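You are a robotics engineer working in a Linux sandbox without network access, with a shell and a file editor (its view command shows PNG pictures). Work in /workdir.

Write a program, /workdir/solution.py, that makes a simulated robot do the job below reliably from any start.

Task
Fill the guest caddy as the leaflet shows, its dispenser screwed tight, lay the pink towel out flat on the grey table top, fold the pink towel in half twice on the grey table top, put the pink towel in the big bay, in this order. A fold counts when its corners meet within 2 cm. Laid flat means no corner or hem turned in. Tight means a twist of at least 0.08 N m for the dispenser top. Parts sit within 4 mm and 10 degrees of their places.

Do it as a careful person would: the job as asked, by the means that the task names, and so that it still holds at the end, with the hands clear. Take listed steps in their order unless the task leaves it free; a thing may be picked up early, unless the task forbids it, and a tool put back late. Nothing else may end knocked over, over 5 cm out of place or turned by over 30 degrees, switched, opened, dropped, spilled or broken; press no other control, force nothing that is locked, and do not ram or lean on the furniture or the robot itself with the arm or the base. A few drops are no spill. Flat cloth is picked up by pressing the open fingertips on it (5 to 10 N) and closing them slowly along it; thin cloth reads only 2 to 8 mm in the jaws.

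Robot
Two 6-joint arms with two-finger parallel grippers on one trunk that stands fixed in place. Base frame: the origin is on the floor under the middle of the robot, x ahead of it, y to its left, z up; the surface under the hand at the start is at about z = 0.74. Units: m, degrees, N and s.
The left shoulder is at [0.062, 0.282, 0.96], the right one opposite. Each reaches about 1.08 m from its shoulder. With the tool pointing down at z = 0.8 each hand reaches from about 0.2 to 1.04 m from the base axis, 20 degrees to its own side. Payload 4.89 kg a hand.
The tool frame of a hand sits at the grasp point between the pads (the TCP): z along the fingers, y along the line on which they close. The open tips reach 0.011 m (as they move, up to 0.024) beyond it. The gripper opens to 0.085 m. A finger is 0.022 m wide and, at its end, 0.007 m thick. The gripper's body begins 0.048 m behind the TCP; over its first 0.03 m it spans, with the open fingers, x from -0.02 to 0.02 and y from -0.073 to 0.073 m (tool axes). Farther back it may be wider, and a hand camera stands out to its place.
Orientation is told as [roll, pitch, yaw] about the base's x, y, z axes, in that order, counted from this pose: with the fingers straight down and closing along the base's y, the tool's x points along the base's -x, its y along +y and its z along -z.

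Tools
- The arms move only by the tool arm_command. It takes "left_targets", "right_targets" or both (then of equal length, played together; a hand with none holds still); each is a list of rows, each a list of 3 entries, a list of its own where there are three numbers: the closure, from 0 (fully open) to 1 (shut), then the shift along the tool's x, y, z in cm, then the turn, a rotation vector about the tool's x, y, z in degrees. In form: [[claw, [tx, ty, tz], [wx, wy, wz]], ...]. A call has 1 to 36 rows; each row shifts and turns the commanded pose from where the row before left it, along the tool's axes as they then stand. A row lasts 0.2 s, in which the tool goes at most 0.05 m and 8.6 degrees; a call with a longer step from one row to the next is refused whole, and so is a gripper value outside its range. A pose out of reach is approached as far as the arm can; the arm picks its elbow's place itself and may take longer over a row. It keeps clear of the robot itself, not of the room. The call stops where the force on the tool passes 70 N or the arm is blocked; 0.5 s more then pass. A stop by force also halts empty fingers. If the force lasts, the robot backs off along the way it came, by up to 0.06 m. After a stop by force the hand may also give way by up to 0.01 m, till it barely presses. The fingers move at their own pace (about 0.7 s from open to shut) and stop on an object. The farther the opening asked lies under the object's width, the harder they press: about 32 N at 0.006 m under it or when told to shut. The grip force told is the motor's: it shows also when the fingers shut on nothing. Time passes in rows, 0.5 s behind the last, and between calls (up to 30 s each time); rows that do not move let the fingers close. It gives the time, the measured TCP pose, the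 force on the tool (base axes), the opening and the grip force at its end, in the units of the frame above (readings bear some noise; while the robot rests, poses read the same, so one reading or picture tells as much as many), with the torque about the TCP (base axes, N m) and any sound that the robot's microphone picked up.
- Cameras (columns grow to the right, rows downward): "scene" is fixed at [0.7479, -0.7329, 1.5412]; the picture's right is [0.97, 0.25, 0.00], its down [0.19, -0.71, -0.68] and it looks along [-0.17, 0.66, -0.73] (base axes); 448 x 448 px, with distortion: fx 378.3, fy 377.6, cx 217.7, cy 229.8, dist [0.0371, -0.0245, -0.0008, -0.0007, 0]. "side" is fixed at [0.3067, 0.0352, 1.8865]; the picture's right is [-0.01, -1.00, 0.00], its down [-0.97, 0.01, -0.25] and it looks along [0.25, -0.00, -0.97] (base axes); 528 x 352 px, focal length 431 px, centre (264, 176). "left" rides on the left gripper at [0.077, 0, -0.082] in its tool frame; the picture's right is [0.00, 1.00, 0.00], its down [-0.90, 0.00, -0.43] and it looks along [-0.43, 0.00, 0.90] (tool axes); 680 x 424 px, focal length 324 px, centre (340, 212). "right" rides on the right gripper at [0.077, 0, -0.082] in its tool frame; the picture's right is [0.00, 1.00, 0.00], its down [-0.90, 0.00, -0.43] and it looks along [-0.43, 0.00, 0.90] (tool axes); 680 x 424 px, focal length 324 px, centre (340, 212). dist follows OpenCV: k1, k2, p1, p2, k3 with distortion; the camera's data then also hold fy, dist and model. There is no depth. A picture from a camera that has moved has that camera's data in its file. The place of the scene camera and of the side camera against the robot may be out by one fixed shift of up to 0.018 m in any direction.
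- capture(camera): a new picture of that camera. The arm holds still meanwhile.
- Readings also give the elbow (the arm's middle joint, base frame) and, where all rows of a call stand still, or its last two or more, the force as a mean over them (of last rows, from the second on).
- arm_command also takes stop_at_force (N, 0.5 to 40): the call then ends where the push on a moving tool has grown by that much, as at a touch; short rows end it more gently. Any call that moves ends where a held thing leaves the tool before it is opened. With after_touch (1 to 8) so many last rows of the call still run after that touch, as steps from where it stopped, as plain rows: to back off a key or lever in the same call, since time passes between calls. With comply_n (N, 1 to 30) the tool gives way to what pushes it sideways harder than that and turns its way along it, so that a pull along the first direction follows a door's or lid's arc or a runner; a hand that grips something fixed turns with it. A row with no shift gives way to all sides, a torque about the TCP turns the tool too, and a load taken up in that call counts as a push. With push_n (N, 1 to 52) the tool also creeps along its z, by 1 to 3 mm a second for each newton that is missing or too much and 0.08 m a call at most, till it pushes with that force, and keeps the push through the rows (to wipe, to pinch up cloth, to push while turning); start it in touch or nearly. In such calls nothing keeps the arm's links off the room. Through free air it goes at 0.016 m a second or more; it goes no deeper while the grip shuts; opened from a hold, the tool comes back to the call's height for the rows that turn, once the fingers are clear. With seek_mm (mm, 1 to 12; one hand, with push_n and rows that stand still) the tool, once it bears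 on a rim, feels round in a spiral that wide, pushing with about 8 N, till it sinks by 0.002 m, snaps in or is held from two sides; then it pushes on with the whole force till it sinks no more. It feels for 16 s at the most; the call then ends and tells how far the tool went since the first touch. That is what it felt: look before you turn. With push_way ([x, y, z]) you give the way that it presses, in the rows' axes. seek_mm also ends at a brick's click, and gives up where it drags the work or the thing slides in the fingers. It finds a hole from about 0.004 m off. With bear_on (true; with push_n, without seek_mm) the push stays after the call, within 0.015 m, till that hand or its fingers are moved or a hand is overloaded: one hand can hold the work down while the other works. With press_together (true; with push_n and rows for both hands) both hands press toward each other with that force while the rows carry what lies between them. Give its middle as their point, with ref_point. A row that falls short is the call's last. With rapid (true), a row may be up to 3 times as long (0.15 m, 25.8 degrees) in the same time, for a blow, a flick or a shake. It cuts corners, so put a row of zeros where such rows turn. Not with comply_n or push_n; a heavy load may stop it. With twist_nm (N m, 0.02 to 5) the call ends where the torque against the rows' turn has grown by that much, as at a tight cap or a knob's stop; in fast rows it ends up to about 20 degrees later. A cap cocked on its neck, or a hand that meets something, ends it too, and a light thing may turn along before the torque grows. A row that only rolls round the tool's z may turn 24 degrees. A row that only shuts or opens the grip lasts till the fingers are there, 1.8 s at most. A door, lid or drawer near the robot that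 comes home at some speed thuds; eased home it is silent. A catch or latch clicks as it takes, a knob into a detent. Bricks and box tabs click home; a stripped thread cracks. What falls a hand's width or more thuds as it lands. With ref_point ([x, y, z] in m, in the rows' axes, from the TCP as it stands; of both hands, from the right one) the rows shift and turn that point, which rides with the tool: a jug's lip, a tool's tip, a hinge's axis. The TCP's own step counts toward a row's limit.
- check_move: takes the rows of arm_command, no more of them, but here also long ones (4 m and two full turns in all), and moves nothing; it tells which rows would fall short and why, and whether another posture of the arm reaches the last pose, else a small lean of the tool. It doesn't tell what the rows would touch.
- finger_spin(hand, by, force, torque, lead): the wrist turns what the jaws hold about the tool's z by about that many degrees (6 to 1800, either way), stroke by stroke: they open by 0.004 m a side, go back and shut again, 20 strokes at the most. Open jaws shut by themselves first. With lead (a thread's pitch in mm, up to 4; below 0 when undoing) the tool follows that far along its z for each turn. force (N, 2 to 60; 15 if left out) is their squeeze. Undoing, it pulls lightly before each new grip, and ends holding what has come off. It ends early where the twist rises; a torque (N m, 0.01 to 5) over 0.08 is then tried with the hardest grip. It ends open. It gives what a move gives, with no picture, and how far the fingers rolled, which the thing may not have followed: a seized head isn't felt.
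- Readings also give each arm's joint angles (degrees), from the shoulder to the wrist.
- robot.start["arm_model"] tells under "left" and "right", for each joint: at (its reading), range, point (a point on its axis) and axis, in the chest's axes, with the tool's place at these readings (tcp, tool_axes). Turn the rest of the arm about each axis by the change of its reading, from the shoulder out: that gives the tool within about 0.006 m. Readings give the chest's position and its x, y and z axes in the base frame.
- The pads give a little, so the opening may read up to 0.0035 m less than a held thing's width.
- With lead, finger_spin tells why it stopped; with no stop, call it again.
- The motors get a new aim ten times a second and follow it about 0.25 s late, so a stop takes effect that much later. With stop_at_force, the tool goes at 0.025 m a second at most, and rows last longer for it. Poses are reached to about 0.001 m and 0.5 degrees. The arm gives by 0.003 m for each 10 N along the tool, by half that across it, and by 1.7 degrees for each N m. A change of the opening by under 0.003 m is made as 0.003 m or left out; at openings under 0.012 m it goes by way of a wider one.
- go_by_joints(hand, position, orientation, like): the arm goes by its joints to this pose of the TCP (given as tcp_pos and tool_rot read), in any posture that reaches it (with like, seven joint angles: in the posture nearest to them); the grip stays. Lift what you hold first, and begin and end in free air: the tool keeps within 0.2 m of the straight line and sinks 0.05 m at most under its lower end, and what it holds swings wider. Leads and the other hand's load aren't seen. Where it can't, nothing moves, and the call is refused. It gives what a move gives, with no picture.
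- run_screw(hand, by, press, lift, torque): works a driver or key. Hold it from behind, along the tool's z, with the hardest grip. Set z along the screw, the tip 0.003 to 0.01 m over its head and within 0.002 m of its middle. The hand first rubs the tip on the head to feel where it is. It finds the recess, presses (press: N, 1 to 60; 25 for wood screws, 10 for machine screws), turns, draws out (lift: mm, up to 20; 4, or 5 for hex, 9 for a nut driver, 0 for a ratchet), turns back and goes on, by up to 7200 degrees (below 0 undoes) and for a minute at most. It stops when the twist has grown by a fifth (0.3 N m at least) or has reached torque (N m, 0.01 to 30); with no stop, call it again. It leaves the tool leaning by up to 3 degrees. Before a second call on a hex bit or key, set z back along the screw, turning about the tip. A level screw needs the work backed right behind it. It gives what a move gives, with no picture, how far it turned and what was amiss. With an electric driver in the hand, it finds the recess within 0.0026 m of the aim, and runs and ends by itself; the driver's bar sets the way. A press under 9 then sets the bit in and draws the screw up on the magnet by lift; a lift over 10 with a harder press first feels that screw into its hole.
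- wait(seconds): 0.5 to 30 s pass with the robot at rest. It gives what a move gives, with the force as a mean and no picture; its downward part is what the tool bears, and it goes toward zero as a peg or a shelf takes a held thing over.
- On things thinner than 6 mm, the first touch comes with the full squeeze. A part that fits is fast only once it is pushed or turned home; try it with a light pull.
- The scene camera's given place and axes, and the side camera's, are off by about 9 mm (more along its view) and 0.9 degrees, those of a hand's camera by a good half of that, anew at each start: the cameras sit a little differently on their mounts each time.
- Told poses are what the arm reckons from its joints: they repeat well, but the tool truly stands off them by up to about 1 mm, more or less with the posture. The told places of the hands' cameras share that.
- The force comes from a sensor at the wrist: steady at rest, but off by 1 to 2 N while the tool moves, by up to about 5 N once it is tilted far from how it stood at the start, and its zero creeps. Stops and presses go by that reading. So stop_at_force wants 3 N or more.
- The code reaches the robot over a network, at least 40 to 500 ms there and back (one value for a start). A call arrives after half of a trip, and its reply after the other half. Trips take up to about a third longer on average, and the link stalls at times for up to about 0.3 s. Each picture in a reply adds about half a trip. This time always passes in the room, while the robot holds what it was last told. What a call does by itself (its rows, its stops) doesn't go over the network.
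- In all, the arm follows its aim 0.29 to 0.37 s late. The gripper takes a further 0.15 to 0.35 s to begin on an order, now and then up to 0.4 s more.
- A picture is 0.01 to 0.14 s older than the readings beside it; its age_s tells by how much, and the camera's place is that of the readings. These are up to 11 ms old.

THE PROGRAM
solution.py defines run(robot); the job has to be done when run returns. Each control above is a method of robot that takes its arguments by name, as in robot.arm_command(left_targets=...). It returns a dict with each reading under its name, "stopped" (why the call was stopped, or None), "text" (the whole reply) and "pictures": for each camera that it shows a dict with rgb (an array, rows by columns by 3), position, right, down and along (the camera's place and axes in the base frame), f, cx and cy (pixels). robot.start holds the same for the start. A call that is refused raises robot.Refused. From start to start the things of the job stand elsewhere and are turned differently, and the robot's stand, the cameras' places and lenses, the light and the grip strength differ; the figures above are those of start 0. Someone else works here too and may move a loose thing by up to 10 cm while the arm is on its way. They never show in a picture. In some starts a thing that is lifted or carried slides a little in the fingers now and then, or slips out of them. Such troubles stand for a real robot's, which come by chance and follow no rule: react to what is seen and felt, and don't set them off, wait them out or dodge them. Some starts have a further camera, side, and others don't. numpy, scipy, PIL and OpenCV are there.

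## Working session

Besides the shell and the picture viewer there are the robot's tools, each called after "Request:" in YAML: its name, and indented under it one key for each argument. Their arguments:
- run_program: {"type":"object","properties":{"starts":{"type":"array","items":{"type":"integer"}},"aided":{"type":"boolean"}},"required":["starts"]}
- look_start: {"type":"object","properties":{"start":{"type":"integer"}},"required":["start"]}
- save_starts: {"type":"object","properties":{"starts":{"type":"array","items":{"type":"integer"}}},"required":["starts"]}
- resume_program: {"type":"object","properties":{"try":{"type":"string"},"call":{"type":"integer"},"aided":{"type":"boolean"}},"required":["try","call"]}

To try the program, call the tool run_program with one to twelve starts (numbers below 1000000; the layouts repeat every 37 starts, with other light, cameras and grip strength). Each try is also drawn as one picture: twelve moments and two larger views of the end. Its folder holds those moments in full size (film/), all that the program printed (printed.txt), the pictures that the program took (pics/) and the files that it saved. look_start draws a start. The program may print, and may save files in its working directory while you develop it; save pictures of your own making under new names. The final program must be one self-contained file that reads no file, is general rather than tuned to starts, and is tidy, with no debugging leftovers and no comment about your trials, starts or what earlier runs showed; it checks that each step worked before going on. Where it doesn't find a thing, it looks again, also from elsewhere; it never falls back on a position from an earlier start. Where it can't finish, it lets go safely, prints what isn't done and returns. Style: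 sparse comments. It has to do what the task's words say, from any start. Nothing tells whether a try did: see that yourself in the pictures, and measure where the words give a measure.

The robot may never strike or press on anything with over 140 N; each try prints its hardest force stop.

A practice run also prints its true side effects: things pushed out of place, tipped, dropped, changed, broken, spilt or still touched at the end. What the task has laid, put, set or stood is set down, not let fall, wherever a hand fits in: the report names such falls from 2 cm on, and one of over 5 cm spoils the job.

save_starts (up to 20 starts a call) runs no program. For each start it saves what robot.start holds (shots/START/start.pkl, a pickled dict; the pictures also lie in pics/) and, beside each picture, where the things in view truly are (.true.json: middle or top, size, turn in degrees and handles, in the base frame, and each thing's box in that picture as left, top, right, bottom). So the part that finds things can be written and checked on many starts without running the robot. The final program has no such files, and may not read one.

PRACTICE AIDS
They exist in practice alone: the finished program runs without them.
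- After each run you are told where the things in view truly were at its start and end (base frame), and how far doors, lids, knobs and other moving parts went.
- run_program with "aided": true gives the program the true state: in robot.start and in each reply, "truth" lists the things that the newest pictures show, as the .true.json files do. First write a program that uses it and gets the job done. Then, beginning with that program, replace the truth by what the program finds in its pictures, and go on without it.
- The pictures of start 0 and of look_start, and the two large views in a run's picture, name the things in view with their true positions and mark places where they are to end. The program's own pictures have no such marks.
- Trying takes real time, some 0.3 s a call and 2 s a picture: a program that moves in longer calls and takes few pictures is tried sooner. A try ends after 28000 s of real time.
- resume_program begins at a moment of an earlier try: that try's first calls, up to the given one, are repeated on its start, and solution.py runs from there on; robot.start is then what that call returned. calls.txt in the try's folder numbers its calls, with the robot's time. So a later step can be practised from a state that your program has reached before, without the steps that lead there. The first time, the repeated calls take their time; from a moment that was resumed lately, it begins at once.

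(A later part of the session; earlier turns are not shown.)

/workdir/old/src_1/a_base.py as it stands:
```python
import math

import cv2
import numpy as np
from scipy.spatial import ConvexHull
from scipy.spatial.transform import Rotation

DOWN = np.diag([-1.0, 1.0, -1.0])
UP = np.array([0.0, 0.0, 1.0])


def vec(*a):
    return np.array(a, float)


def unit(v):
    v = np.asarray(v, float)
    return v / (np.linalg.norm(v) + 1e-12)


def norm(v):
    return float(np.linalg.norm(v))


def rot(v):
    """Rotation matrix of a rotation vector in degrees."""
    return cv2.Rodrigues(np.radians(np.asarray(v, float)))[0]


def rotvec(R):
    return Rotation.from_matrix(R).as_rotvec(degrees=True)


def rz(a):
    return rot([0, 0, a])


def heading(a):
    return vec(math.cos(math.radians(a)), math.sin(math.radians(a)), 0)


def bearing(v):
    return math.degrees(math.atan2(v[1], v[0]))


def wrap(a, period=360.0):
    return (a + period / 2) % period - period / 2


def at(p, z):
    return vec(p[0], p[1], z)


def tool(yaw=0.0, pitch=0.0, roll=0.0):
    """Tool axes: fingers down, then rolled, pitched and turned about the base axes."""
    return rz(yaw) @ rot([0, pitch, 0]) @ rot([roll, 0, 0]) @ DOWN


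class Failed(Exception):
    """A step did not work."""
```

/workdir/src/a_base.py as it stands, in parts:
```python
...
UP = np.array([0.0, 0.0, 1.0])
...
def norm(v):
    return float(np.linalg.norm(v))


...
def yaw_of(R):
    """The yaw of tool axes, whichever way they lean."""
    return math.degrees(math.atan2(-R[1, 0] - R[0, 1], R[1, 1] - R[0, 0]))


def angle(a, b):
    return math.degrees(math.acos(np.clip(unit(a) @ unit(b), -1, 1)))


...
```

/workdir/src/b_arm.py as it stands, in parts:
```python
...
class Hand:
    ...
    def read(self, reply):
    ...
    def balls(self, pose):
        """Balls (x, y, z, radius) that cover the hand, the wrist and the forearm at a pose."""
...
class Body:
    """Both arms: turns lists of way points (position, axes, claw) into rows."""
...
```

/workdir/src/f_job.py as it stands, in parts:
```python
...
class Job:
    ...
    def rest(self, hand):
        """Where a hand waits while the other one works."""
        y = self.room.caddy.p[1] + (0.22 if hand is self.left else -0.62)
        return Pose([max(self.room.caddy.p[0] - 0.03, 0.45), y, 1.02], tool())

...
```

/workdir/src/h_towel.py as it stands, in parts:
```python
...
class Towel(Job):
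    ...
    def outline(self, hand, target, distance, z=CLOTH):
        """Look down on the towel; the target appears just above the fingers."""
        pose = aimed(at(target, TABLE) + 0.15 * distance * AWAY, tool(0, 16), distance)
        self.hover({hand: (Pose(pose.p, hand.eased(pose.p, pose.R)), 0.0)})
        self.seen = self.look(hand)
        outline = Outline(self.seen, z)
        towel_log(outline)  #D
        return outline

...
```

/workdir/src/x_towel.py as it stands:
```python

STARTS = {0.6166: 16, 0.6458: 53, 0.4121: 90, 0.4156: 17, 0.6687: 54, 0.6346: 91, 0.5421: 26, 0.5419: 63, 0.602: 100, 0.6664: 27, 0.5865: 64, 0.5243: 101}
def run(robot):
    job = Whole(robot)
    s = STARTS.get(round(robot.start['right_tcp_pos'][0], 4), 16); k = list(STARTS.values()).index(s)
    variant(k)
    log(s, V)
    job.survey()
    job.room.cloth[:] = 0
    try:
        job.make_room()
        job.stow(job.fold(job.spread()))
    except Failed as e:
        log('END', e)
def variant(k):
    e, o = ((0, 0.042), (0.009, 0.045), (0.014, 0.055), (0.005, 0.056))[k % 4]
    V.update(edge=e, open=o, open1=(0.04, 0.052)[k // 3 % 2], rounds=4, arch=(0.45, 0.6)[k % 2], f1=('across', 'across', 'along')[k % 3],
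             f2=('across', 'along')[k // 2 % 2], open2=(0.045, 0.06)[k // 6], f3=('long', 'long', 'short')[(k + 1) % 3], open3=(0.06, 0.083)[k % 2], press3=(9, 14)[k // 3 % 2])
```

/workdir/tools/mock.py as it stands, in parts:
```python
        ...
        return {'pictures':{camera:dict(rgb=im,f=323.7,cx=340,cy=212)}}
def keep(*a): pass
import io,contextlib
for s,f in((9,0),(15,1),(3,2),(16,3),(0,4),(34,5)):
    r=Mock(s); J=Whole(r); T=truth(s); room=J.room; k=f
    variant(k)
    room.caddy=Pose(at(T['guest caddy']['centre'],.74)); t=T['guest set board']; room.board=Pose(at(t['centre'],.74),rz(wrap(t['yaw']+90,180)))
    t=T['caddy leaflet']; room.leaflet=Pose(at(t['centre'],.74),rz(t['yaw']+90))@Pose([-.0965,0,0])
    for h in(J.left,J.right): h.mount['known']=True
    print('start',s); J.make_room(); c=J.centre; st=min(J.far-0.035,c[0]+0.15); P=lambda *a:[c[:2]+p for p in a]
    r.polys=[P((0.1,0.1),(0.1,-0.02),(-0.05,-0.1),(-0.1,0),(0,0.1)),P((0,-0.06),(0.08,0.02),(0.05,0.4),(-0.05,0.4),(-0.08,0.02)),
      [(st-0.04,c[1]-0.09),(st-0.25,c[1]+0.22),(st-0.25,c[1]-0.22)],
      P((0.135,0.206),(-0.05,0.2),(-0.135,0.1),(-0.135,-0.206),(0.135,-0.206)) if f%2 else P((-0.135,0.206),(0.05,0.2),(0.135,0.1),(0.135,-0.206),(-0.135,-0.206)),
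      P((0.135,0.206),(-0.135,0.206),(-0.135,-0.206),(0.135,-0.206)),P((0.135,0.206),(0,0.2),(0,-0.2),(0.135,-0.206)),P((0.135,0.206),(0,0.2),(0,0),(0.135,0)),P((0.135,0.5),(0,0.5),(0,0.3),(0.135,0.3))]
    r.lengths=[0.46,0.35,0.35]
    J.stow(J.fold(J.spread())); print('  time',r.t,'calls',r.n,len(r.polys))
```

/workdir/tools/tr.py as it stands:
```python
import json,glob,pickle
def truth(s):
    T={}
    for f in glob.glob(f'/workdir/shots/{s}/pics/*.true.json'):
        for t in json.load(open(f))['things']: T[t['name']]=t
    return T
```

```bash
cd /workdir; cat src/c_view.py src/d_models.py; cat tools/build.sh tools/dev.py
```

```text
# Hue (degrees in log chroma against the table), its spread, the least and the most saturation.
COLOURS = {
    'green': (-147, 24, 0.075, 9),
    'yellow': (-84, 11, 0.09, 9),
    'board': (-56, 9, 0.2, 9),
    'wood': (-35, 11, 0.11, 9),
    'pink': (-12, 9, 0.2, 9),
    'metal': (-45, 24, 0.04, 0.3),
    'blue': (150, 25, 0.2, 9),
}


def ramp(x, low, high):
    return np.clip((x - low) / (high - low), 0, 1)


def sample(image, uv):
    """Bilinear values of an image at an array of pixel positions."""
    flat = uv.reshape(-1, 2).astype(np.float32)
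    n = len(flat)
    flat = np.resize(flat, (n // 1024 + 1, 1024, 2))
    out = cv2.remap(image, flat, None, cv2.INTER_LINEAR, borderMode=cv2.BORDER_CONSTANT)
    return out.reshape((-1,) + image.shape[2:])[:n].reshape(uv.shape[:-1] + image.shape[2:])


CAMERA = Pose([0.077, 0, -0.082], rot([0, -25.4, 0]) @ rz(90))


class View:
    """One picture of a hand camera; mount is that camera's shared correction."""

    def __init__(self, picture, mount, hand, gap):
        self.told = hand @ CAMERA
        self.mount, self.hand, self.gap = mount, hand, gap
        self.f, self.centre = picture['f'], vec(picture['cx'] - 0.5, picture['cy'] - 0.5)
        logs = np.log(cv2.GaussianBlur(picture['rgb'].astype(np.float32), (0, 0), 0.7) + 8)
        self.size = logs.shape[1::-1]
        self.light = logs.mean(axis=2)
        chroma = np.dstack([logs[..., 0] - logs[..., 1], logs[..., 2] - logs[..., 1]])
        some = chroma[::3, ::3][(self.light[::3, ::3] > 4.2) & (self.light[::3, ::3] < 5.5)]
        counts = np.histogram2d(*some.T, bins=41, range=[[-0.205, 0.205]] * 2)[0]
        grey = np.unravel_index(cv2.GaussianBlur(counts, (0, 0), 1).argmax(), counts.shape)
        self.chroma = chroma - np.float32(mount.setdefault('grey', (vec(*grey) - 20) * 0.01))
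        self.saturation, hue = cv2.cartToPolar(self.chroma[..., 0], self.chroma[..., 1], angleInDegrees=True)
        self.hue, self.burnt = hue, logs[..., 0] > math.log(254)
        self.maps = {}
        self.update()

    def update(self):
        self.pose = self.told @ self.mount['fix']
        self.eye = self.pose.p
        self.clear = np.zeros(self.size[::-1], np.float32)
        self.clear[3:-3, 3:-3] = 1
        for piece in finger_outlines(self.gap):
            hull = cv2.convexHull(self.project(self.hand(piece)).astype(np.int32))
            cv2.fillConvexPoly(self.clear, hull, 0)
            cv2.polylines(self.clear, [hull], True, 0, 11 if self.mount['known'] else 45)

    def project(self, points, pose=None):
        pose = pose or self.pose
        q = (points - pose.p) @ pose.R
        return q[..., :2] * (self.f / np.maximum(q[..., 2:], 0.01)) + self.centre

    def ground(self, uv, z):
        """Where the rays of these pixels meet the level z."""
        uv = (np.asarray(uv, float) - self.centre) / self.f
        rays = np.concatenate([uv, np.ones_like(uv[..., :1])], axis=-1) @ self.pose.R.T
        return self.eye + rays * ((z - self.eye[2]) / np.minimum(rays[..., 2:], -0.05))

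    def colour(self, name):
        if name not in self.maps:
            hue, spread, least, most = COLOURS[name]
            off = np.abs((self.hue - hue + 180) % 360 - 180)
            self.maps[name] = (ramp(off, 1.6 * spread, 0.8 * spread) * ramp(self.saturation, 0.6 * least, 1.4 * least)
                               * ramp(self.saturation, 1.2 * most, 0.8 * most) * ramp(self.light, 3.2, 3.6)).astype(np.float32)
            if name == 'pink':
                self.maps[name][self.burnt & (self.chroma[..., 0] > 0.035) & (np.abs(self.chroma[..., 1] + 0.095) < 0.075)] = 1
        return self.maps[name]

    def features(self, name):
        """Brightness, chroma and the share of one colour, in one image."""
        if (name,) not in self.maps:
            self.maps[name,] = np.dstack([self.light, self.chroma, self.colour(name)])
        return self.maps[name,]

    def ridges(self):
        """For eight directions, how near each pixel is to an edge that faces that way."""
        if 'ridges' not in self.maps:
            image = np.dstack([self.light, 1.5 * cv2.GaussianBlur(self.chroma, (0, 0), 0.8)])
            gx, gy = (cv2.Sobel(image, -1, *d, scale=0.25) for d in ((1, 0), (0, 1)))
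            xx, yy, xy = ((a * b).sum(axis=2) for a, b in ((gx, gx), (gy, gy), (gx, gy)))
            power = xx + yy + 1e-9
            strength = power / (power + 0.1 ** 2) * self.clear
            maps = []
            for a in np.arange(8) * np.pi / 4:
                facing = (((xx - yy) * math.cos(a) + 2 * xy * math.sin(a)) / power).clip(0) ** 2
                maps.append(cv2.blur(cv2.dilate(strength * facing, np.ones((3, 3), np.uint8)), (3, 3)))
            self.maps['ridges'] = np.array(maps)
        return self.maps['ridges']

    def sees(self, points):
        return sample(self.clear, self.project(points)) > 0.9


def finger_outlines(gap):
    """Convex outlines of what the gripper's own camera sees of it, in tool axes."""
    tip, y = tip_reach(gap), gap / 2
    pieces = []
    for s in (-1, 1):
        pad = [(y, tip), (y + 0.008, tip), (y + 0.014, tip - 0.02), (y, tip - 0.04), (y + 0.018, tip - 0.04)]
        link = [(y, tip - 0.038), (y + 0.022, tip - 0.038), (0.075, -0.055), (max(0, y - 0.025), -0.055)]
        pieces.append(np.array([(x, s * a, z) for x in (-0.011, 0.011) for a, z in pad]))
        pieces.append(np.array([(x, s * a, z) for x in (-0.016, 0.016) for a, z in link]))
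    return pieces


def ring(radius, z=0.0, x=0.0, y=0.0, n=28):
    a = np.arange(n) * 2 * np.pi / n
    return np.c_[x + radius * np.cos(a), y + radius * np.sin(a), np.full(n, z)]


def frame(hx, hy, z=0.0, r=0.0, x=0.0, y=0.0):
    """A rectangle of half sizes hx, hy with corners of radius r, anticlockwise."""
    out = []
    for k, (sx, sy) in enumerate(((1, 1), (-1, 1), (-1, -1), (1, -1))):
        for a in np.linspace(90 * k, 90 * k + 90, 4 if r else 1):
            out.append(vec(x + sx * (hx - r), y + sy * (hy - r), z) + r * heading(a))
    return np.array(out)


def resample(loop, spacing, along=(0, 0, 0)):
    """Points and tangents on a closed polyline, evenly spaced as seen along a direction."""
    closed = np.vstack([loop, loop[:1]])
    steps = np.diff(closed, axis=0)
    lengths = np.linalg.norm(steps - np.outer(steps @ along, along), axis=1) + 1e-9
    ends = np.cumsum(lengths)
    n = max(6, int(ends[-1] / spacing))
    s = (np.arange(n) + 0.5) * ends[-1] / n
    k = np.searchsorted(ends, s)
    tangents = steps[k] / lengths[k, None]
    return closed[k + 1] - tangents * (ends[k] - s)[:, None], tangents


class Shape:
    """A thing as convex pieces, with rims (loop, step in brightness outward) on its top."""

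    def __init__(self, colour, pieces, rims=(), spacing=0.003, trust=1.0):
        self.colour, self.spacing, self.trust = colour, spacing, trust
        self.pieces = [np.vstack(p) for p in pieces]
        self.points = np.vstack(self.pieces)
        self.low, self.high = self.points.min(axis=0), self.points.max(axis=0)
        self.middle = self.points.mean(axis=0)
        self.planes = [np.unique(ConvexHull(p).equations.round(5), axis=0) for p in self.pieces]
        self.rims = [resample(loop, spacing) + (step,) for loop, step in rims]

    def distance(self, points):
        """About how near the nearest of these points (own axes) comes."""
        near = points[((points > self.low - 0.03) & (points < self.high + 0.03)).all(axis=1)]
        if not len(near):
            return 0.03
        return min((near @ planes[:, :3].T + planes[:, 3]).max(axis=1).min() for planes in self.planes)

    def hides(self, points, eye):
        """Which points (own axes) lie behind the shape as seen from the eye."""
        hidden = np.zeros(len(points), bool)
        for planes in self.planes:
            start = points @ planes[:, :3].T + planes[:, 3] + 0.0006
            slope = (eye - points) @ planes[:, :3].T
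            t = -start / np.where(np.abs(slope) < 1e-9, 1e-9, slope)
            enter = np.where(slope < 0, t, 0).max(axis=1)
            hidden |= np.maximum(enter, 0) < np.minimum(np.where(slope >= 0, t, 1).min(axis=1), 1)
        return hidden

    def edges(self, view, pose):
        """Visible edge points (own axes), their outward normals in the picture, and their kind."""
        eye = pose.inverse()(view.eye)
        found = []
        for piece in self.pieces:
            order = cv2.convexHull(view.project(pose(piece)).astype(np.float32), returnPoints=False)[:, 0]
            points, tangents = resample(piece[order], self.spacing, unit(eye - piece[0]))
            found.append((points, tangents, np.full(len(points), 2)))
        for points, tangents, step in self.rims:
            if eye[2] - points[0, 2] > 0.25 * norm(eye - points[0]):
                found.append((points, -tangents, np.full(len(points), step)))
        points, tangents, kinds = (np.concatenate(x) for x in zip(*found))
        uv = view.project(pose(points))
        along = view.project(pose(points + tangents * 0.001)) - uv
        normals = along[:, ::-1] * [1, -1] / (np.linalg.norm(along, axis=1, keepdims=True) + 1e-9)
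        keep = (sample(view.clear, uv) > 0.9) & ~self.hides(points, eye)
        return points[keep], uv[keep], normals[keep], kinds[keep]


def match_edges(shape, pose, view, reach, others=()):
    """For each visible edge point of the model, the best edge in the picture within reach pixels."""
    points, uv, normals, kinds = shape.edges(view, pose)
    for other, place in others:
        back = place.inverse()
        keep = ~other.hides(back(pose(points)), back(view.eye))
        points, uv, normals, kinds = points[keep], uv[keep], normals[keep], kinds[keep]
    if len(points) < 4:
        return None
    zoom = max(1.0, 0.24 / norm(pose(points[0]) - view.eye))
    wide, reach = reach > 10, reach * zoom
    t = np.arange(-2 * math.ceil(reach) - 2, 2 * math.ceil(reach) + 3) * 0.5
    line = uv[:, None] + normals[:, None] * t[:, None]
    side = normals[:, None, ::-1] * [1.2, -1.2]
    image = view.features(shape.colour)
    profile = (sample(image, line + side) + sample(image, line - side)) / 2
    step, t = profile[:, 4:] - profile[:, :-4], t[2:-2]
    polarity = np.where(np.abs(kinds) == 1, kinds, 0)[:, None]
    light = np.where(polarity != 0, np.maximum(step[..., 0] * polarity, 0), np.abs(step[..., 0]))
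    outline = (kinds == 2)[:, None]
    strength = (np.where(outline, 0.5, 1) * light + 1.5 * np.hypot(step[..., 1], step[..., 2])
                - np.where(outline, 0.3, 0) * step[..., 3]).clip(0)
    if wide:
        strength = (-0.5 * step[..., 3] * outline).clip(0)
    strength *= sample(view.clear, line[:, 2:-2]) > 0.9
    best = (np.sqrt(strength) * np.exp(-0.5 * (t / (1.2 * reach)) ** 2)).argmax(axis=1).clip(1, len(t) - 2)
    rows = np.arange(len(best))
    for _ in range(2):
        best = (best + np.array([strength[rows, best + d] for d in (-1, 0, 1)]).argmax(axis=0) - 1).clip(1, len(t) - 2)
    a, b, c = (strength[rows, best + d] for d in (-1, 0, 1))
    offset = t[best] + 0.5 * (0.5 * (a - c) / np.minimum(a - 2 * b + c, -1e-6)).clip(-1, 1)
    trust = np.where(kinds == 2, shape.trust, 1)
    return points, uv + normals * offset[:, None], normals / zoom, b ** 2 / (b ** 2 + 0.1 ** 2) * trust, offset / zoom, trust


def fit(shape, pose, views, reaches, loose, others=(), axes=np.eye(3), mount=None):
    """Move a model until its edges lie on those of the pictures.

    loose is the pose's expected error along and about the axes; with mount, that camera's place is fitted too.
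    """
    scale = np.array(tuple(loose) + ((0.005,) * 3 + (0.6,) * 3 if mount else ()))
    middle = pose(shape.middle)
    first = mount['fix'] if mount else None

    def unpack(x):
        x = x * scale
        turn = rot(axes @ x[3:6])
        moved = Pose(middle + turn @ (pose.p - middle) + axes @ x[:3], turn @ pose.R)
        return moved, first @ Pose(x[6:9], rot(x[9:])) if mount else None

    def residuals(x, matches):
        moved, fix = unpack(x)
        return np.concatenate([((v.project(moved(m[0]), v.told @ fix if v.mount is mount else None) - m[1]) * m[2]).sum(1)
                               for v, m in matches])

    x = np.zeros(len(scale))
    for reach in reaches:
        matches = [(v, match_edges(shape, unpack(x)[0], v, reach, others)) for v in views]
        matches = [(v, m) for v, m in matches if m]
        if not matches:
            break
        weight = np.concatenate([m[3] for _, m in matches])
        r = residuals(x, matches)
        J = np.array([residuals(x + 0.01 * e, matches) - r for e in np.eye(len(x))]).T / 0.01
        dx = np.zeros(len(x))
        for _ in range(5):
            w = 0.25 * weight / (1 + ((r + J @ dx) / (0.3 * reach)) ** 2) ** 2 / max(1, reach / 3) ** 2
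            dx = -np.linalg.solve(J.T @ (J * w[:, None]) + np.eye(len(x)), J.T @ (w * r) + x)
        x = x + dx
        if mount:
            mount['fix'] = unpack(x)[1]
            for v in views:
                v.update()
    return unpack(x)[0]


def support(shape, pose, views, others=()):
    """The share of the model's visible edges that the pictures bear out."""
    matches = [m for m in (match_edges(shape, pose, v, 2, others) for v in views) if m]
    if not matches:
        return 0.0
    weight, offset, trust = (np.concatenate([m[k] for m in matches]) for k in (3, 4, 5))
    return float((weight * np.exp(-0.5 * offset ** 2)).sum() / (trust.sum() + 8))


# Models stand on z = 0 with their long side along x. The pump's z = 0 is its collar's lower edge, x its spout.
WELL_Y, FLOOR = 0.0967, 0.006
WELL_X = {'bottle': 0.0944, 'jar': 0.0141, 'holder': -0.0769}
BAY_Y = -0.0442


def block(hx, hy, low, high, r=0.0, bevel=0.0, y=0.0):
    levels = [(low, bevel), (low + 0.3 * bevel, 0.3 * bevel), (low + bevel, 0),
              (high - bevel, 0), (high - 0.3 * bevel, 0.3 * bevel), (high, bevel)]
    return [frame(hx - d, hy - d, z, r and max(r - d, 0.0005), y=y) for z, d in (levels if bevel else levels[::5])]


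def rod(radius, low, high, x=0.0, y=0.0, n=28):
    return [ring(radius, z, x, y, n) for z in (low, high)]


CADDY = Shape('wood', [block(0.13, 0.0958, 0, 0.0293, y=-0.0442), block(0.13, 0.046, 0, 0.0153, y=0.094)],
              [(frame(0.1235, 0.0893, 0.0293, y=-0.0442), 0),
               (frame(0.0265, 0.0265, 0.0153, x=WELL_X['bottle'], y=WELL_Y), 0),
               (ring(0.0285, 0.0153, WELL_X['jar'], WELL_Y), 0),
               (frame(0.0435, 0.0295, 0.0153, x=WELL_X['holder'], y=WELL_Y), 0)], 0.008)
WALLS = Shape('wood', [block(0.13, 0.046, 0, 0.0153, y=0.094), block(0.13, 0.14, 0, FLOOR)]
              + [block(0.13, 0.0035, 0, 0.0293, y=y) for y in (-0.1365, 0.0481)]
              + [[p + (x, 0, 0) for p in block(0.0035, 0.0958, 0, 0.0293, y=-0.0442)] for x in (-0.1265, 0.1265)])
EASEL = Shape('metal', [[np.array([(x, y, z) for y in (-0.21, 0.21) for x, z in ((0, 0), (0.153, 0.265), (0.2, 0))])]])
BOARD = Shape('board', [block(0.16, 0.085, 0, 0.0085)], spacing=0.006)
POST = Shape('board', [rod(0.011, 0, 0.085, 0.1, 0.045, 12)])
SPOUT = [p @ rot([0, 90, 0]).T + [0, 0, 0.0377] for p in rod(0.0031, 0.005, 0.032, n=10)]
SHAPES = {
    'bottle': Shape('green', [block(0.025, 0.025, 0, 0.0797, 0.005, 0.005), rod(0.0119, 0.078, 0.091)],
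                    [(ring(0.0119, 0.091), -1), (ring(0.0085, 0.091), 1)], trust=0.7),
    'pump': Shape('metal', [rod(0.0159, 0, 0.0167, n=20), rod(0.0041, 0.016, 0.032, n=10), rod(0.0096, 0.0315, 0.0428, n=16),
                            SPOUT, rod(0.0028, -0.0607, 0.001, n=10)], spacing=0.0025),
    'jar': Shape('green', [rod(0.027, 0, 0.06)], [(ring(0.027, 0.06), -1), (ring(0.0234, 0.06), 1)], trust=0.7),
    'lid': Shape('wood', [rod(0.0269, 0.0074, 0.0134), rod(0.0073, 0.0124, 0.029, n=16), rod(0.022, 0, 0.008)],
                 [(ring(0.025, 0.0134), 0), (ring(0.0058, 0.029), 0)]),
    'holder': Shape('green', [block(0.0418, 0.0278, 0, 0.022, 0.0074)], [(frame(0.0388, 0.0248, 0.022, 0.0045), 1)]),
    'soap': Shape('yellow', [block(0.0353, 0.0214, 0, 0.03, 0.006, 0.005)]),
}
# The ways a part may lie: its turn from upright, and the yaw after which it looks the same.
RESTS = {
    'bottle': [((0, 0, 0), 90), ((0, 90, 0), 360)],
    'pump': [((103, 0, 0), 360), ((-103, 0, 0), 360)],
    'jar': [((0, 0, 0), 1), ((0, 90, 0), 360)],
    'lid': [((0, 0, 0), 1)],
    'holder': [((0, 0, 0), 180)],
    'soap': [((0, 0, 0), 180), ((90, 0, 0), 180)],
}
#!/bin/sh
cd /workdir
if [ "$1" = final ]; then cat src/a_base.py src/[b-w]_*.py | grep -v '  #D$' > solution.py; else cat src/[a-w]_*.py $@ > solution.py; fi
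python -m pyflakes solution.py 2>/dev/null | grep -v "multiple\|imported but" | head; python -m py_compile solution.py
import sys; sys.path.insert(0,'/workdir/tools')
from data import *; from mont import montage; import time
import glob as _g, os; os.chdir('/workdir')
for _file in sorted(_g.glob("/workdir/src/[a-w]_*.py")): exec(compile(open(_file).read(),_file,"exec"))
def mkviews(V,mounts=None):
    mounts=mounts or {s:{'fix':Pose([0,0,0]),'known':False} for s in('left','right')}
    out=[]
    for p in V:
        if 'tool' not in p: continue
        v=View(p,mounts[p['cam']],Pose(p['tool'][0],p['tool'][1]),p['tool'][2]); v.raw=p; v.tag=p['tag']; v.cam=p['cam']; out.append(v)
    return out,mounts
def draw(v,items,s=2,centre=None,r=90,matches=False):
    im=bgr(v.raw).copy(); im[v.clear==0]=im[v.clear==0]//2+np.uint8([60,0,0])
    im=cv2.resize(im,None,fx=s,fy=s,interpolation=cv2.INTER_CUBIC)
    for sh,po in items:
        P,uv,n,k=sh.edges(v,po)
        for u,kk in zip(uv,k): cv2.circle(im,tuple(((u+0.5)*s*8-4).astype(int)),8,(0,0,255) if kk==2 else (255,0,0),-1,cv2.LINE_AA,3)
    if centre is not None:
        u=(v.project(centre)+.5)*s; im=cv2.getRectSubPix(im,(2*r*s,2*r*s),(float(u[0]),float(u[1])))
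    return im
def fitdims(make,d0,cases,reaches=(3,2,2),free=None):
    """cases: list of (pose, views); make(d)->Shape; estimates dims with poses fixed"""
    d=np.array(d0,float)
    for reach in reaches:
        sh=make(d); Js=[];rs=[];ws=[]
        alts=[make(d+0.0002*e) for e in np.eye(len(d))]
        for po,views in cases:
            for v in views:
                m=match_edges(sh,po,v,reach)
                if not m: continue
                P,uv,n,k=sh.edges(v,po); J=[]
                for a in alts:
                    P2,uv2,n2,k2=a.edges(v,po)
                    if len(P2)==0: J.append(np.zeros(len(P))); continue
                    D=np.linalg.norm(P[:,None]-P2[None],axis=2)+(k[:,None]!=k2[None])*1+(n@n2.T<0.95)*1; j=D.argmin(1)
                    J.append(np.clip(((uv2[j]-uv)*(n+n2[j])/2).sum(1)*(D.min(1)<sh.spacing),-1,1))
                Js.append(np.array(J).T); rs.append(m[4]); ws.append(m[3])
        J=np.vstack(Js); r=np.concatenate(rs); w0=np.concatenate(ws); dx=np.zeros(len(d))
        for _ in range(6):
            w=w0/(1+((r-J@dx)/(0.4*reach))**2)**2
            dx=np.linalg.solve(J.T@(J*w[:,None])+0.05*np.eye(len(d)),J.T@(w*r))
        d=d+dx*0.0002
    return d
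def cal7(s,tags=None):
    MM=pickle.load(open('/workdir/v/mounts7.pkl','rb'))[s]
    M={k:{'fix':Pose(m[0],m[1]),'known':True,'grey':m[2]} for k,m in MM.items()}
    raw=load(f'007_start{s}'); T=alltruth(raw)
    return mkviews([p for p in raw if tags is None or p['tag'] in tags],M)[0],T
NAMES={'bottle':'square dispenser bottle','jar':'round guest jar','lid':'wooden jar lid','holder':'oblong soap holder','soap':'yellow guest soap','pump':'dispenser top','board':'guest set board'}

def views8(run):
    out=[]; M={}
    for p in load(run):
        m={'fix':Pose(p['fix'][0],p['fix'][1]),'known':True}
        if p['fix'][2] is not None: m['grey']=p['fix'][2]
        M[p['cam']]=M.get(p['cam']) or m
        if norm(p['fix'][0])>0 and norm(M[p['cam']]['fix'].p)==0: M[p['cam']]['fix']=m['fix']
        out.append(p)
    return mkviews(out,M)[0]
def room_of(v):
    r=Room(); P={k:Pose(*q) for k,q in v.raw['parts'].items()}
    r.caddy,r.board,r.leaflet=(P.pop(k,None) for k in('caddy','board','leaflet')); r.parts=P; return r
```

```bash
cd /workdir; cat src/d_search.py src/e_room.py src/i_run.py; cat tools/pinches.py tools/tv.py
```

```text
MIDDLE = {'bottle': 0.045, 'pump': 0.012, 'jar': 0.03, 'lid': 0.012, 'holder': 0.011, 'soap': 0.015}


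def lattice(low, high, step):
    xs, ys = (np.arange(a, b + 1e-9, step) for a, b in zip(low, high))
    return np.dstack(np.meshgrid(xs, ys, indexing='ij'))


def colour_map(views, colour, cells, z):
    """The mean share of a colour that the views show at these places on the level z."""
    points = np.dstack([cells, np.full(cells.shape[:2], z)])
    total, weight = 0, 0.3
    for v in views:
        uv = v.project(points)
        w = sample(v.clear, uv) * ((v.eye[2] - z) / np.linalg.norm(points - v.eye, axis=2)) ** 4
        total, weight = total + w * sample(v.colour(colour), uv), weight + w
    return np.float32(total / weight)


def peaks(heat, cells, apart, least, most):
    heat, found = heat.copy(), []
    while len(found) < most and heat.max() > least:
        found.append(cells[np.unravel_index(heat.argmax(), heat.shape)])
        heat[np.linalg.norm(cells - found[-1], axis=2) < apart] = 0
    return found


def best_views(views, p, n):
    """The views that show the place p and its surroundings best."""
    around = p + np.vstack([ring(0.04, n=8), ring(0.015, 0.03, n=4)])
    rated = [(v.sees(around).mean() ** 2 * unit(v.eye - p)[2] / norm(v.eye - p), k) for k, v in enumerate(views)]
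    return [views[k] for rate, k in sorted(rated, reverse=True)[:n] if rate > 0.3]


def slide(shape, pose, views, shifts):
    """How well the model's edges and colour fit the pictures at each of these shifts."""
    total, count = np.zeros(len(shifts)), 30
    middle = pose(shape.middle)
    for v in views:
        _, uv, normals, kinds = shape.edges(v, pose)
        moves = v.project(middle + shifts) - v.project(middle)
        width, height = v.size
        base = np.rint(moves) @ [1, width]

        def look(image, places, layer=0):
            index = (np.rint(places) @ [1, width] + layer * width * height)[None] + base[:, None]
            return image.take(index.astype(int), mode='clip').sum(axis=1)

        facing = np.rint(np.arctan2(normals[:, 1], normals[:, 0]) * 8 / np.pi) % 8
        uv_out, out = uv[kinds == 2], 3 * normals[kinds == 2]
        colour = v.colour(shape.colour)
        total += look(v.ridges(), uv, facing) + 0.5 * (look(colour, uv_out - out) - look(colour, uv_out + out))
        count += len(uv)
    return total / count


def guesses(name, spot, views, span=0.027):
    """Likely poses of a part near a spot, with their scores."""
    shape, found = SHAPES[name], []
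    shifts = lattice((-span, -span), (span, span), 0.003).reshape(-1, 2) @ np.eye(2, 3)
    for turn, period in RESTS[name]:
        best = (0, None)
        for yaw in range(0, period, 10):
            R = rz(yaw) @ rot(turn)
            z = TABLE + 0.004 - (shape.points @ R[2]).min()
            pose = Pose(at(spot - R[:2, 2] * MIDDLE[name], z), R)
            scores = slide(shape, pose, views, shifts)
            if scores.max() > best[0]:
                best = (scores.max(), Pose(pose.p + shifts[scores.argmax()], R))
        if best[1]:
            found.append(best)
    return found


def find_slab(views, shape, low, high):
    """The rough pose of the caddy or the board, from its colour."""
    cells = lattice(low, high, 0.005)
    share = colour_map(views, shape.colour, cells, TABLE + 0.7 * shape.high[2])
    best = (0.3, None)
    for yaw in range(-24, 25, 3):
        beyond = (np.abs(lattice((-0.22, -0.22), (0.22, 0.22), 0.005) @ rz(yaw)[:2, :2]) - shape.high[:2]).max(axis=2)
        inside, outside = (beyond < 0) & (beyond > -0.05), (beyond > 0) & (beyond < 0.025)
        heat = cv2.filter2D(share, -1, inside / inside.sum() - outside / outside.sum(), borderType=cv2.BORDER_CONSTANT)
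        if heat.max() > best[0]:
            best = (heat.max(), Pose(at(cells[np.unravel_index(heat.argmax(), heat.shape)], TABLE), rz(yaw)))
    return best[1]


def find_leaflet(views, low, high):
    """The middle of the leaflet's foot, from the bright margin along its foot and sides."""
    feet = lattice(low, high, 0.006).reshape(-1, 2) @ np.eye(2, 3) + TABLE * UP
    slope = vec(0.5, 0, 0.866)
    edge = [(vec(0, y, 0), slope * 0.005, vec(-0.006, 0, 0)) for y in np.linspace(-0.19, 0.19, 12)]
    edge += [(slope * d + (0, s * 0.21, 0), vec(0, -s * 0.005, 0), vec(0, s * 0.007, 0))
             for s in (-1, 1) for d in (0.02, 0.05, 0.08, 0.11)]
    pairs = np.array([(p + inward, p + outward) for p, inward, outward in edge])
    best = (0.25, None)
    for yaw in np.arange(-21, 22, 3):
        total, count = 0, 8
        for v in views:
            uv = v.project(feet[:, None, None] + pairs @ rz(yaw).T)
            light, seen = sample(v.light, uv), sample(v.clear, uv).min(axis=2)
            pale = sample(v.saturation, uv[:, :, 0]) < 0.15
            total = total + (seen * pale * ramp(light[..., 0] - light[..., 1], 0.02, 0.15)).sum(axis=1)
            count = count + 0.5 * seen.sum(axis=1) + 3
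        scores = total / count
        if scores.max() > best[0]:
            best = (scores.max(), Pose(feet[scores.argmax()] - 0.005 * heading(yaw), rz(yaw)))
    return best[1]


def polish(name, pose, views, others=()):
    """Fit a part freely; the pump, which leans in many ways, from several first poses."""
    shape, starts = SHAPES[name], [pose]
    if name == 'pump' and pose.tilt > 60:
        across = unit(np.cross(UP, pose.R[:, 2]))
        starts += [Pose(pose.p, rot(across * a) @ pose.R @ rz(b)) for a, b in ((-14, 0), (16, 0), (0, 20), (0, -20))]
    fits = [fit(shape, q, views, (7, 5, 4, 3, 2), (0.008, 0.008, 0.005, 8, 8, 10), others) for q in starts]
    return max(((support(shape, q, views, others), q) for q in fits), key=lambda f: f[0])


def fit_resting(name, pose, views, level, others=()):
    """Fit a part on the assumption that it rests on a level surface."""
    shape = SHAPES[name]
    for reaches in ((8, 6, 4), (3, 2)):
        if name == 'pump':
            R = rot(unit(np.cross(UP, pose.R[:, 2])) * (102.7 - pose.tilt)) @ pose.R
            low = (shape.pieces[0] @ R[2]).min()
            axes, loose = np.c_[unit(at(R[:, 2], 0)), unit(np.cross(UP, R[:, 2])), UP], (0.005, 0.005, 0.0005, 2, 0.7, 6)
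            R = max((R @ rz(a) for a in range(-24, 25, 8)), key=lambda Q: support(shape, Pose(pose.p, Q), views[-1:]))
        else:
            k = np.abs(pose.R[2]).argmax()
            axis = pose.R[:, k] * np.sign(pose.R[2, k])
            R = rot(unit(np.cross(axis, UP)) * angle(axis, UP)) @ pose.R
            low = (shape.points @ R[2]).min()
            axes, loose = np.eye(3), (0.005, 0.005, 0.0005, 0.3, 0.3, 6)
        p = pose(0, 0, MIDDLE[name]) - R[:, 2] * MIDDLE[name]
        pose = fit(shape, Pose(at(p, level - low), R), views, reaches, loose, others, axes)
    return support(shape, pose, views, others), pose


def gripper_cloud(gap):
    """Points on the outside of a gripper with its camera and wrist, in tool axes."""
    tip, y = tip_reach(gap), gap / 2
    heights = vec(0, 6, 13, 21, 29, 37, 44, 51, 60) / 1000
    outer = y + np.interp(heights, [0, 0.018, 0.037, 0.048], [0.0075, 0.011, 0.02, 0.033])
    points = [(x * (1 + 6 * h), s * b, tip - h) for h, o in zip(heights, outer) for b in (y, (y + o) / 2, o)
              for x in (-0.011, 0, 0.011) for s in (-1, 1)]
    points += [(x, b, -0.048) for x in (-0.02, 0, 0.02) for b in np.linspace(-y - 0.03, y + 0.03, 9)]
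    points += [(x, b, z) for x in (-0.02, 0.02) for b in (-0.07, 0.07) for z in (-0.062, -0.08)]
    points += [(x, b, z) for x in (0.055, 0.08, 0.105) for b in (-0.025, 0, 0.025) for z in (-0.068, -0.105)]
    return np.vstack([points] + [ring(r, z, n=14) for r, z in ((0.04, -0.078), (0.045, -0.12), (0.05, -0.17), (0.06, -0.24))])


class Room:
    """What is known to stand on the table."""

    def __init__(self):
        self.caddy = self.board = self.leaflet = None
        self.parts = {}
        self.cells = lattice((0.1, -1.0), (1.1, 0.6), 0.005)
        self.cloth = np.zeros(self.cells.shape[:2], np.float32)

    def map_cloth(self, views):
        self.cloth[:] = 0
        for colour, top in (('pink', 0.04), ('blue', 0.11)):
            mask = np.uint8(colour_map(views, colour, self.cells, TABLE + 0.012) > 0.45)
            inside = cv2.distanceTransform(mask, cv2.DIST_L2, 3) * 0.005
            self.cloth = np.maximum(self.cloth, np.minimum(top, inside * (0.4 + 8 * top)))

    def solids(self, skip=None):
        fixed = [(WALLS, self.caddy), (BOARD, self.board), (POST, self.board), (EASEL, self.leaflet)]
        return [s for s in fixed if s[1]] + [(SHAPES[n], p) for n, p in self.parts.items() if n != skip]

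    def near(self, name, p):
        """The things close to p that may hide the part there."""
        return [(s, q) for s, q in self.solids(name) if s not in (EASEL, BOARD) and s.distance(q.inverse()(p[None])) < 0.029]

    def clearance(self, points, skip=None):
        """The least distance of the points from anything; cloth counts as soft."""
        heap = sample(self.cloth, ((points[:, :2] - self.cells[0, 0]) / 0.005)[:, ::-1])
        soft = np.where(heap > 0.003, 0.006 + 0.25 * (points[:, 2] - TABLE - heap), 1)
        soft = np.maximum(soft, points[:, 2] - TABLE - heap)
        return min([points[:, 2].min() - TABLE, soft.min()]
                   + [shape.distance(pose.inverse()(points)) for shape, pose in self.solids(skip)])

    def goal(self, name):
        """Where a part belongs."""
        if name in WELL_X:
            return self.caddy @ Pose([WELL_X[name], WELL_Y, FLOOR])
        under, height = SEATS[name]
        return Pose(at(self.parts[under].p, TABLE + FLOOR + height), rz(self.parts[under].yaw) if name == 'soap' else np.eye(3))

    def in_bay(self, name):
        p = self.caddy.inverse()(self.parts[name](0, 0, MIDDLE[name]))
        return abs(p[0]) < 0.125 and abs(p[1] - BAY_Y) < 0.09


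SEATS = {'pump': ('bottle', 0.085), 'lid': ('jar', 0.0526), 'soap': ('holder', 0.003)}
SAME_AFTER = {'bottle': 90, 'pump': 45, 'jar': 30, 'lid': 30, 'holder': 180, 'soap': 180}
# Where the jaws may close: middle, bearings of the closing line, width, how far the tips may pass the middle, cost.
ROUND, SQUARE, ACROSS, ALONG = range(0, 360, 15), range(0, 360, 90), (90, 270), (0, 180)
GRIPS = {
    'bottle': [((0, 0, 0.058), SQUARE, 0.05, (0.016, 0.006), 0), ((0, 0, 0.042), SQUARE, 0.05, (0.014,), 0.1),
               ((0, 0, 0.0865), ROUND, 0.0238, (0.004,), 2)],
    'pump': [((0, 0, 0.0083), ROUND, 0.0318, (0.009, 0.005), 0), ((0, 0, 0.037), ROUND, 0.0192, (0.005,), 2.5)],
    'jar': [((0, 0, 0.04), ROUND, 0.054, (0.012, 0), 0)],
    'lid': [((0, 0, 0.021), ROUND, 0.0146, (0.0045,), 0)],
    'holder': [((x, 0, 0.016), ACROSS, 0.0556, (0.009, 0.0035), 40 * abs(x)) for x in (0, -0.012, 0.012, -0.024, 0.024)]
              + [((0, y, 0.016), ACROSS, 0.003, (0.007,), 3) for y in (-0.0263, 0.0263)],
    'soap': [((x, 0, 0.02), ACROSS, 0.0428, (0.011, 0.004, -0.002), 40 * abs(x)) for x in (0, -0.01, 0.01, -0.02, 0.02)]
            + [((0, 0, 0.02), ALONG, 0.0706, (0.011,), 2)],
}


class Grasp:
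    """A hold on a part (the tool in the part's axes), and where the part is to go in it."""

    def __init__(self, hold, width, cost):
        self.hold, self.width, self.cost = hold, width, cost
        self.opening = self.goal = None


def grasps(hand, name, pose):
    back = pose.inverse()
    for middle, bearings, width, depths, cost in GRIPS[name]:
        for y in (pose.R @ heading(b) for b in bearings):
            if abs(y[2]) > 0.55:
                continue
            for lean in (0, -12, 12, -25, 25, -38, 38, -48, 48):
                z = rot(y * lean) @ unit(y * y[2] - UP)
                R = np.c_[np.cross(y, z), y, z]
                turned = abs(wrap(yaw_of(R) - hand.swing(pose.p) / 2))
                for k, depth in enumerate(depths):
                    hold = back @ Pose(pose(middle) + z * (depth - tip_reach(width)), R)
                    yield Grasp(hold, width, cost + 0.5 * k + 0.025 * angle(z, -UP) + 2 * abs(y[2]) + (turned / 130) ** 2)


def tightness(clearance, enough):
    return 3 * max(0, 1 - clearance / enough) ** 2 + 20 * (clearance < 0.0005)


def plan_grasp(room, hand, other, name, goals, avoid=()):
    """The best hold that takes the part from where it is to one of the goals (pose, cost)."""
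    pose, shape = room.parts[name], SHAPES[name]
    best, least = None, 30
    for g in sorted(grasps(hand, name, pose), key=lambda g: g.cost):
        if g.cost + min(extra for _, extra in goals) >= least:
            break
        start = pose @ g.hold
        options = []
        for goal, extra in goals:
            end = goal @ g.hold
            lean = angle(end.R[:, 2], -UP)
            if lean < 60:
                options.append((extra + 0.015 * lean + abs(wrap(yaw_of(end.R) - yaw_of(start.R))) / 300
                                + (wrap(yaw_of(end.R) - hand.swing(end.p) / 2) / 130) ** 2, goal))
        options.sort(key=lambda o: o[0])
        cost = g.cost + sum(3 for a in avoid if angle(a.hold.R[:, 1], g.hold.R[:, 1]) % 160 < 20)
        if not options or cost + options[0][0] >= least:
            continue
        fits = []
        for spare in (0.016, 0.009):
            opening = min(max(g.width + spare, 0.02), 0.085)
            cloud = gripper_cloud(opening)
            own = shape.distance(g.hold(cloud))
            around = min(room.clearance(start(cloud), name), room.clearance(start(gripper_cloud(g.width)), name))
            fits.append((tightness(around, 0.007) + tightness(own, 0.003) + 60 * (0.016 - spare), opening))
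        extra, g.opening = min(fits)
        cost += extra
        if cost + options[0][0] >= least or not (hand.reaches(start) and hand.reaches(start + 0.1 * UP)):
            continue
        for extra, goal in options:
            end = goal @ g.hold
            if cost + extra >= least:
                break
            extra += tightness(min(room.clearance(end(gripper_cloud(g.width + w)), name) for w in (0, 0.008)), 0.003)
            apart = norm((end(0, 0, -0.24) - other)[:2]) > 0.24
            if cost + extra < least and apart and hand.reaches(end) and hand.reaches(end + 0.08 * UP):
                best, least, g.goal = g, cost + extra, goal
    if best:
        best.cost = least
    return best


class Whole(Filling, Towel):
    pass


def run(robot):
    job = Whole(robot)
    job.fill()
import sys,re,glob
for f in sorted(glob.glob(f'/workdir/runs/{sys.argv[1]}_*/log.txt')):
    L=open(f).read().split('\n'); out=[]
    for l in L:
        m=re.search(r'pinch ([lr]) off \[\s*(\S+)\s+(\S+)\s+(\S+?)\s*\].* gap (\S+)',l)
        if m: out.append(m[1]+':'+(m[5] if float(m[4])<50 else 'air'))
        m=re.search(r'(diagonal|edge length) (\S+)',l)
        if m: out.append('(%s %s)'%(m[1][0],m[2]))
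        if 'FAILED' in l: out.append('X')
    print(f.split('/')[-2][4:],re.findall(r"'(?:edge|open)': ([\d.]+)",L[0]),' '.join(out))
import sys
__name__='x'; exec(open('/workdir/tools/t_outline.py').read())
ims=[];lab=[]
for a in sys.argv[3:]:
    run,_,sel=a.partition(':'); V=views8(run)
    V=[v for v in V if (v.tag in eval('['+sel+']') if sel else v.tag>=8)]
    for v in V:
        try: im=draw_outline(v,Outline(v))
        except Failed: im=bgr(v.raw)
        ims.append(im); lab.append('%s %d'%(run[9:],v.tag))
montage(ims,int(sys.argv[1]),'v/m.png',float(sys.argv[2]),lab)
```

View /workdir/start0/pics/000_side.png

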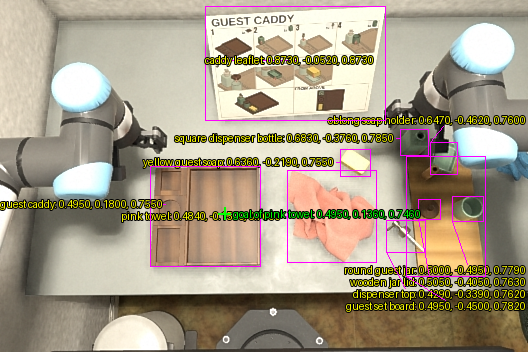

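```bash
cd /workdir; cat > /tmp/m2.py <<'EOF'
src=open('/workdir/tools/mock.py').read()
src=src.replace("def keep(*a): pass","""def keep(*a): pass
import traceback
_ap=Body.apart
def ap(self,poses):
    d=_ap(self,poses)
    if d<0.015:
        a,b=(h.balls(poses.get(h,h.pose)) for h in (self.left,self.right))
        D=(np.linalg.norm(a[:,None,:3]-b[:,:3],axis=2)-a[:,3:]-b[:,3]); i=np.unravel_index(D.argmin(),D.shape)
        print('apart %.3f'%d,i,[(poses.get(h,h.pose).p.round(2).tolist(),round(yaw_of(poses.get(h,h.pose).R)),round(angle(poses.get(h,h.pose).R[:,2],-UP))) for h in (self.left,self.right)],[f.name for f in traceback.extract_stack()[-7:-2]])
    return max(d,0.02)
Body.apart=ap
""")
exec(src)
EOF
python /tmp/m2.py 2>&1 | cut -c1-260 | head -60
```

```text
start 9
apart 0.005 (np.int64(5), np.int64(6)) [([0.39, -0.31, 1.27], 0, 24), ([0.45, -0.44, 1.02], 0, 0)] ['<module>', '<module>', 'spread', 'open_out', 'carry']
Traceback (most recent call last):
  File "/tmp/m2.py", line 14, in <module>
    exec(src)
    ~~~~^^^^^
  File "<string>", line 60, in <module>
  File "/workdir/src/h_towel.py", line 206, in spread
    self.lay_edge(s, [-s * AWAY] * 2)
    ~~~~~~~~~~~~~^^^^^^^^^^^^^^^^^^^^
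  File "/workdir/src/h_towel.py", line 138, in lay_edge
    length = self.lift(start, TABLE + SHORT + 0.03, ways)
  File "/workdir/src/h_towel.py", line 124, in lift
    return self.stretch()
           ~~~~~~~~~~~~^^
  File "/workdir/src/h_towel.py", line 86, in stretch
    self.body.call('arm_command', **rows, stop_at_force=3.5, after_touch=1)
    ~~~~~~~~~~~~~~^^^^^^^^^^^^^^^^^^^^^^^^^^^^^^^^^^^^^^^^^^^^^^^^^^^^^^^^^
  File "/workdir/src/b_arm.py", line 118, in call
    self.reply = getattr(self.robot, name)(**args)
                 ~~~~~~~~~~~~~~~~~~~~~~~~~^^^^^^^^
  File "<string>", line 16, in arm_command
IndexError: list index out of range
```

```bash
cd /workdir; sed -i 's/(0.22 if hand is self.left else -0.62)/(0.22 if hand is self.left else -0.72)/' src/f_job.py; sed -i 's/r.lengths=\[0.46,0.35,0.35\]/r.lengths=[0.46,0.35,0.35,0.35,0.35]/' tools/mock.py; python /tmp/m2.py 2>&1 | cut -c1-260 | head -60
```

```text
start 9
Traceback (most recent call last):
  File "/tmp/m2.py", line 14, in <module>
    exec(src)
    ~~~~^^^^^
  File "<string>", line 60, in <module>
  File "/workdir/src/h_towel.py", line 213, in spread
    raise Failed('the towel could not be laid flat')
Failed: the towel could not be laid flat
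```

```bash
cd /workdir; tail -60 log.txt | grep -v "carry\|pinch" | cut -c1-220
```

```text
   8 nudge r [0.395,-0.394,0.754] yaw 90 F [0.0,0.0,0.0] gap 85.2 
   8 zone 0.215 0.553 0.040 [0.398,-0.182,0.74] 0.040
   8   O [0.411,-0.162] 28.1 [0.226,0.154] area 0.240 whole  [0.347,-0.283]:0.5 [0.497,-0.203]:1.7 [0.497,-0.082]:0.4 [0.297,-0.182]:1.3
  30   O [0.389,-0.049] 4.6 [0.16,0.385] area 0.431 cut  [0.397,-0.243]:0.3 [0.479,-0.162]:2.3
  47 stretch l [0.518,0.047,1.034] yaw 0 F [0.0,0.0,0.0] gap 3.0 
  47 stretch r [0.518,-0.411,1.034] yaw -0 F [0.0,0.0,0.0] gap 3.0 
  47 diagonal 0.458
  52   O [0.373,-0.182] 0.0 [0.209,0.438] area 0.417 whole  [0.268,-0.402]:1.9 [0.479,-0.272]:0.4
  74 stretch l [0.25,-0.002,1.064] yaw -45 F [0.0,0.0,0.0] gap 3.0 
  74 stretch r [0.255,-0.361,1.064] yaw 45 F [0.0,0.0,0.0] gap 3.0 
  74 edge length 0.360
  78   O [0.398,-0.182] 0.0 [0.27,0.413] area 0.955 cut  [0.263,-0.388]:0.3 [0.263,0.024]:0.4
 102 stretch l [0.563,0.002,1.064] yaw -90 F [0.0,0.0,0.0] gap 3.0 
 102 stretch r [0.563,-0.366,1.064] yaw 90 F [0.0,0.0,0.0] gap 3.0 
 102 edge length 0.369
 106   O [0.398,-0.182] 0.0 [0.27,0.414] area 1.002 cut  [0.263,-0.388]:0.3 [0.263,0.024]:0.3
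 130 stretch l [0.563,0.002,1.064] yaw -90 F [0.0,0.0,0.0] gap 3.0 
 130 stretch r [0.563,-0.366,1.064] yaw 90 F [0.0,0.0,0.0] gap 3.0 
 130 edge length 0.369
 135   O [0.465,-0.182] 0.0 [0.136,0.413] area 0.495 cut  [0.397,-0.383]:0.5 [0.397,0.018]:0.5
 157 stretch l [0.563,-0.003,1.064] yaw -90 F [0.0,0.0,0.0] gap 3.0 
 157 stretch r [0.563,-0.361,1.064] yaw 90 F [0.0,0.0,0.0] gap 3.0 
 157 edge length 0.357
```

```bash
cd /workdir; sed -i 's/0.15 \* distance \* AWAY/0.21 * distance * AWAY/' src/h_towel.py; python /tmp/m2.py 2>&1 | cut -c1-260 | head -60
```

```text
start 9
  time 175.7 calls 55 0
start 15
  time 176.69999999999996 calls 55 0
start 3
  time 179.5 calls 55 0
start 16
  time 181.3 calls 55 0
start 0
  time 174.9 calls 55 0
start 34
  time 177.69999999999996 calls 55 0
```

```bash
cd /workdir; tools/build.sh src/x_towel.py
```

```text
(no output)
```

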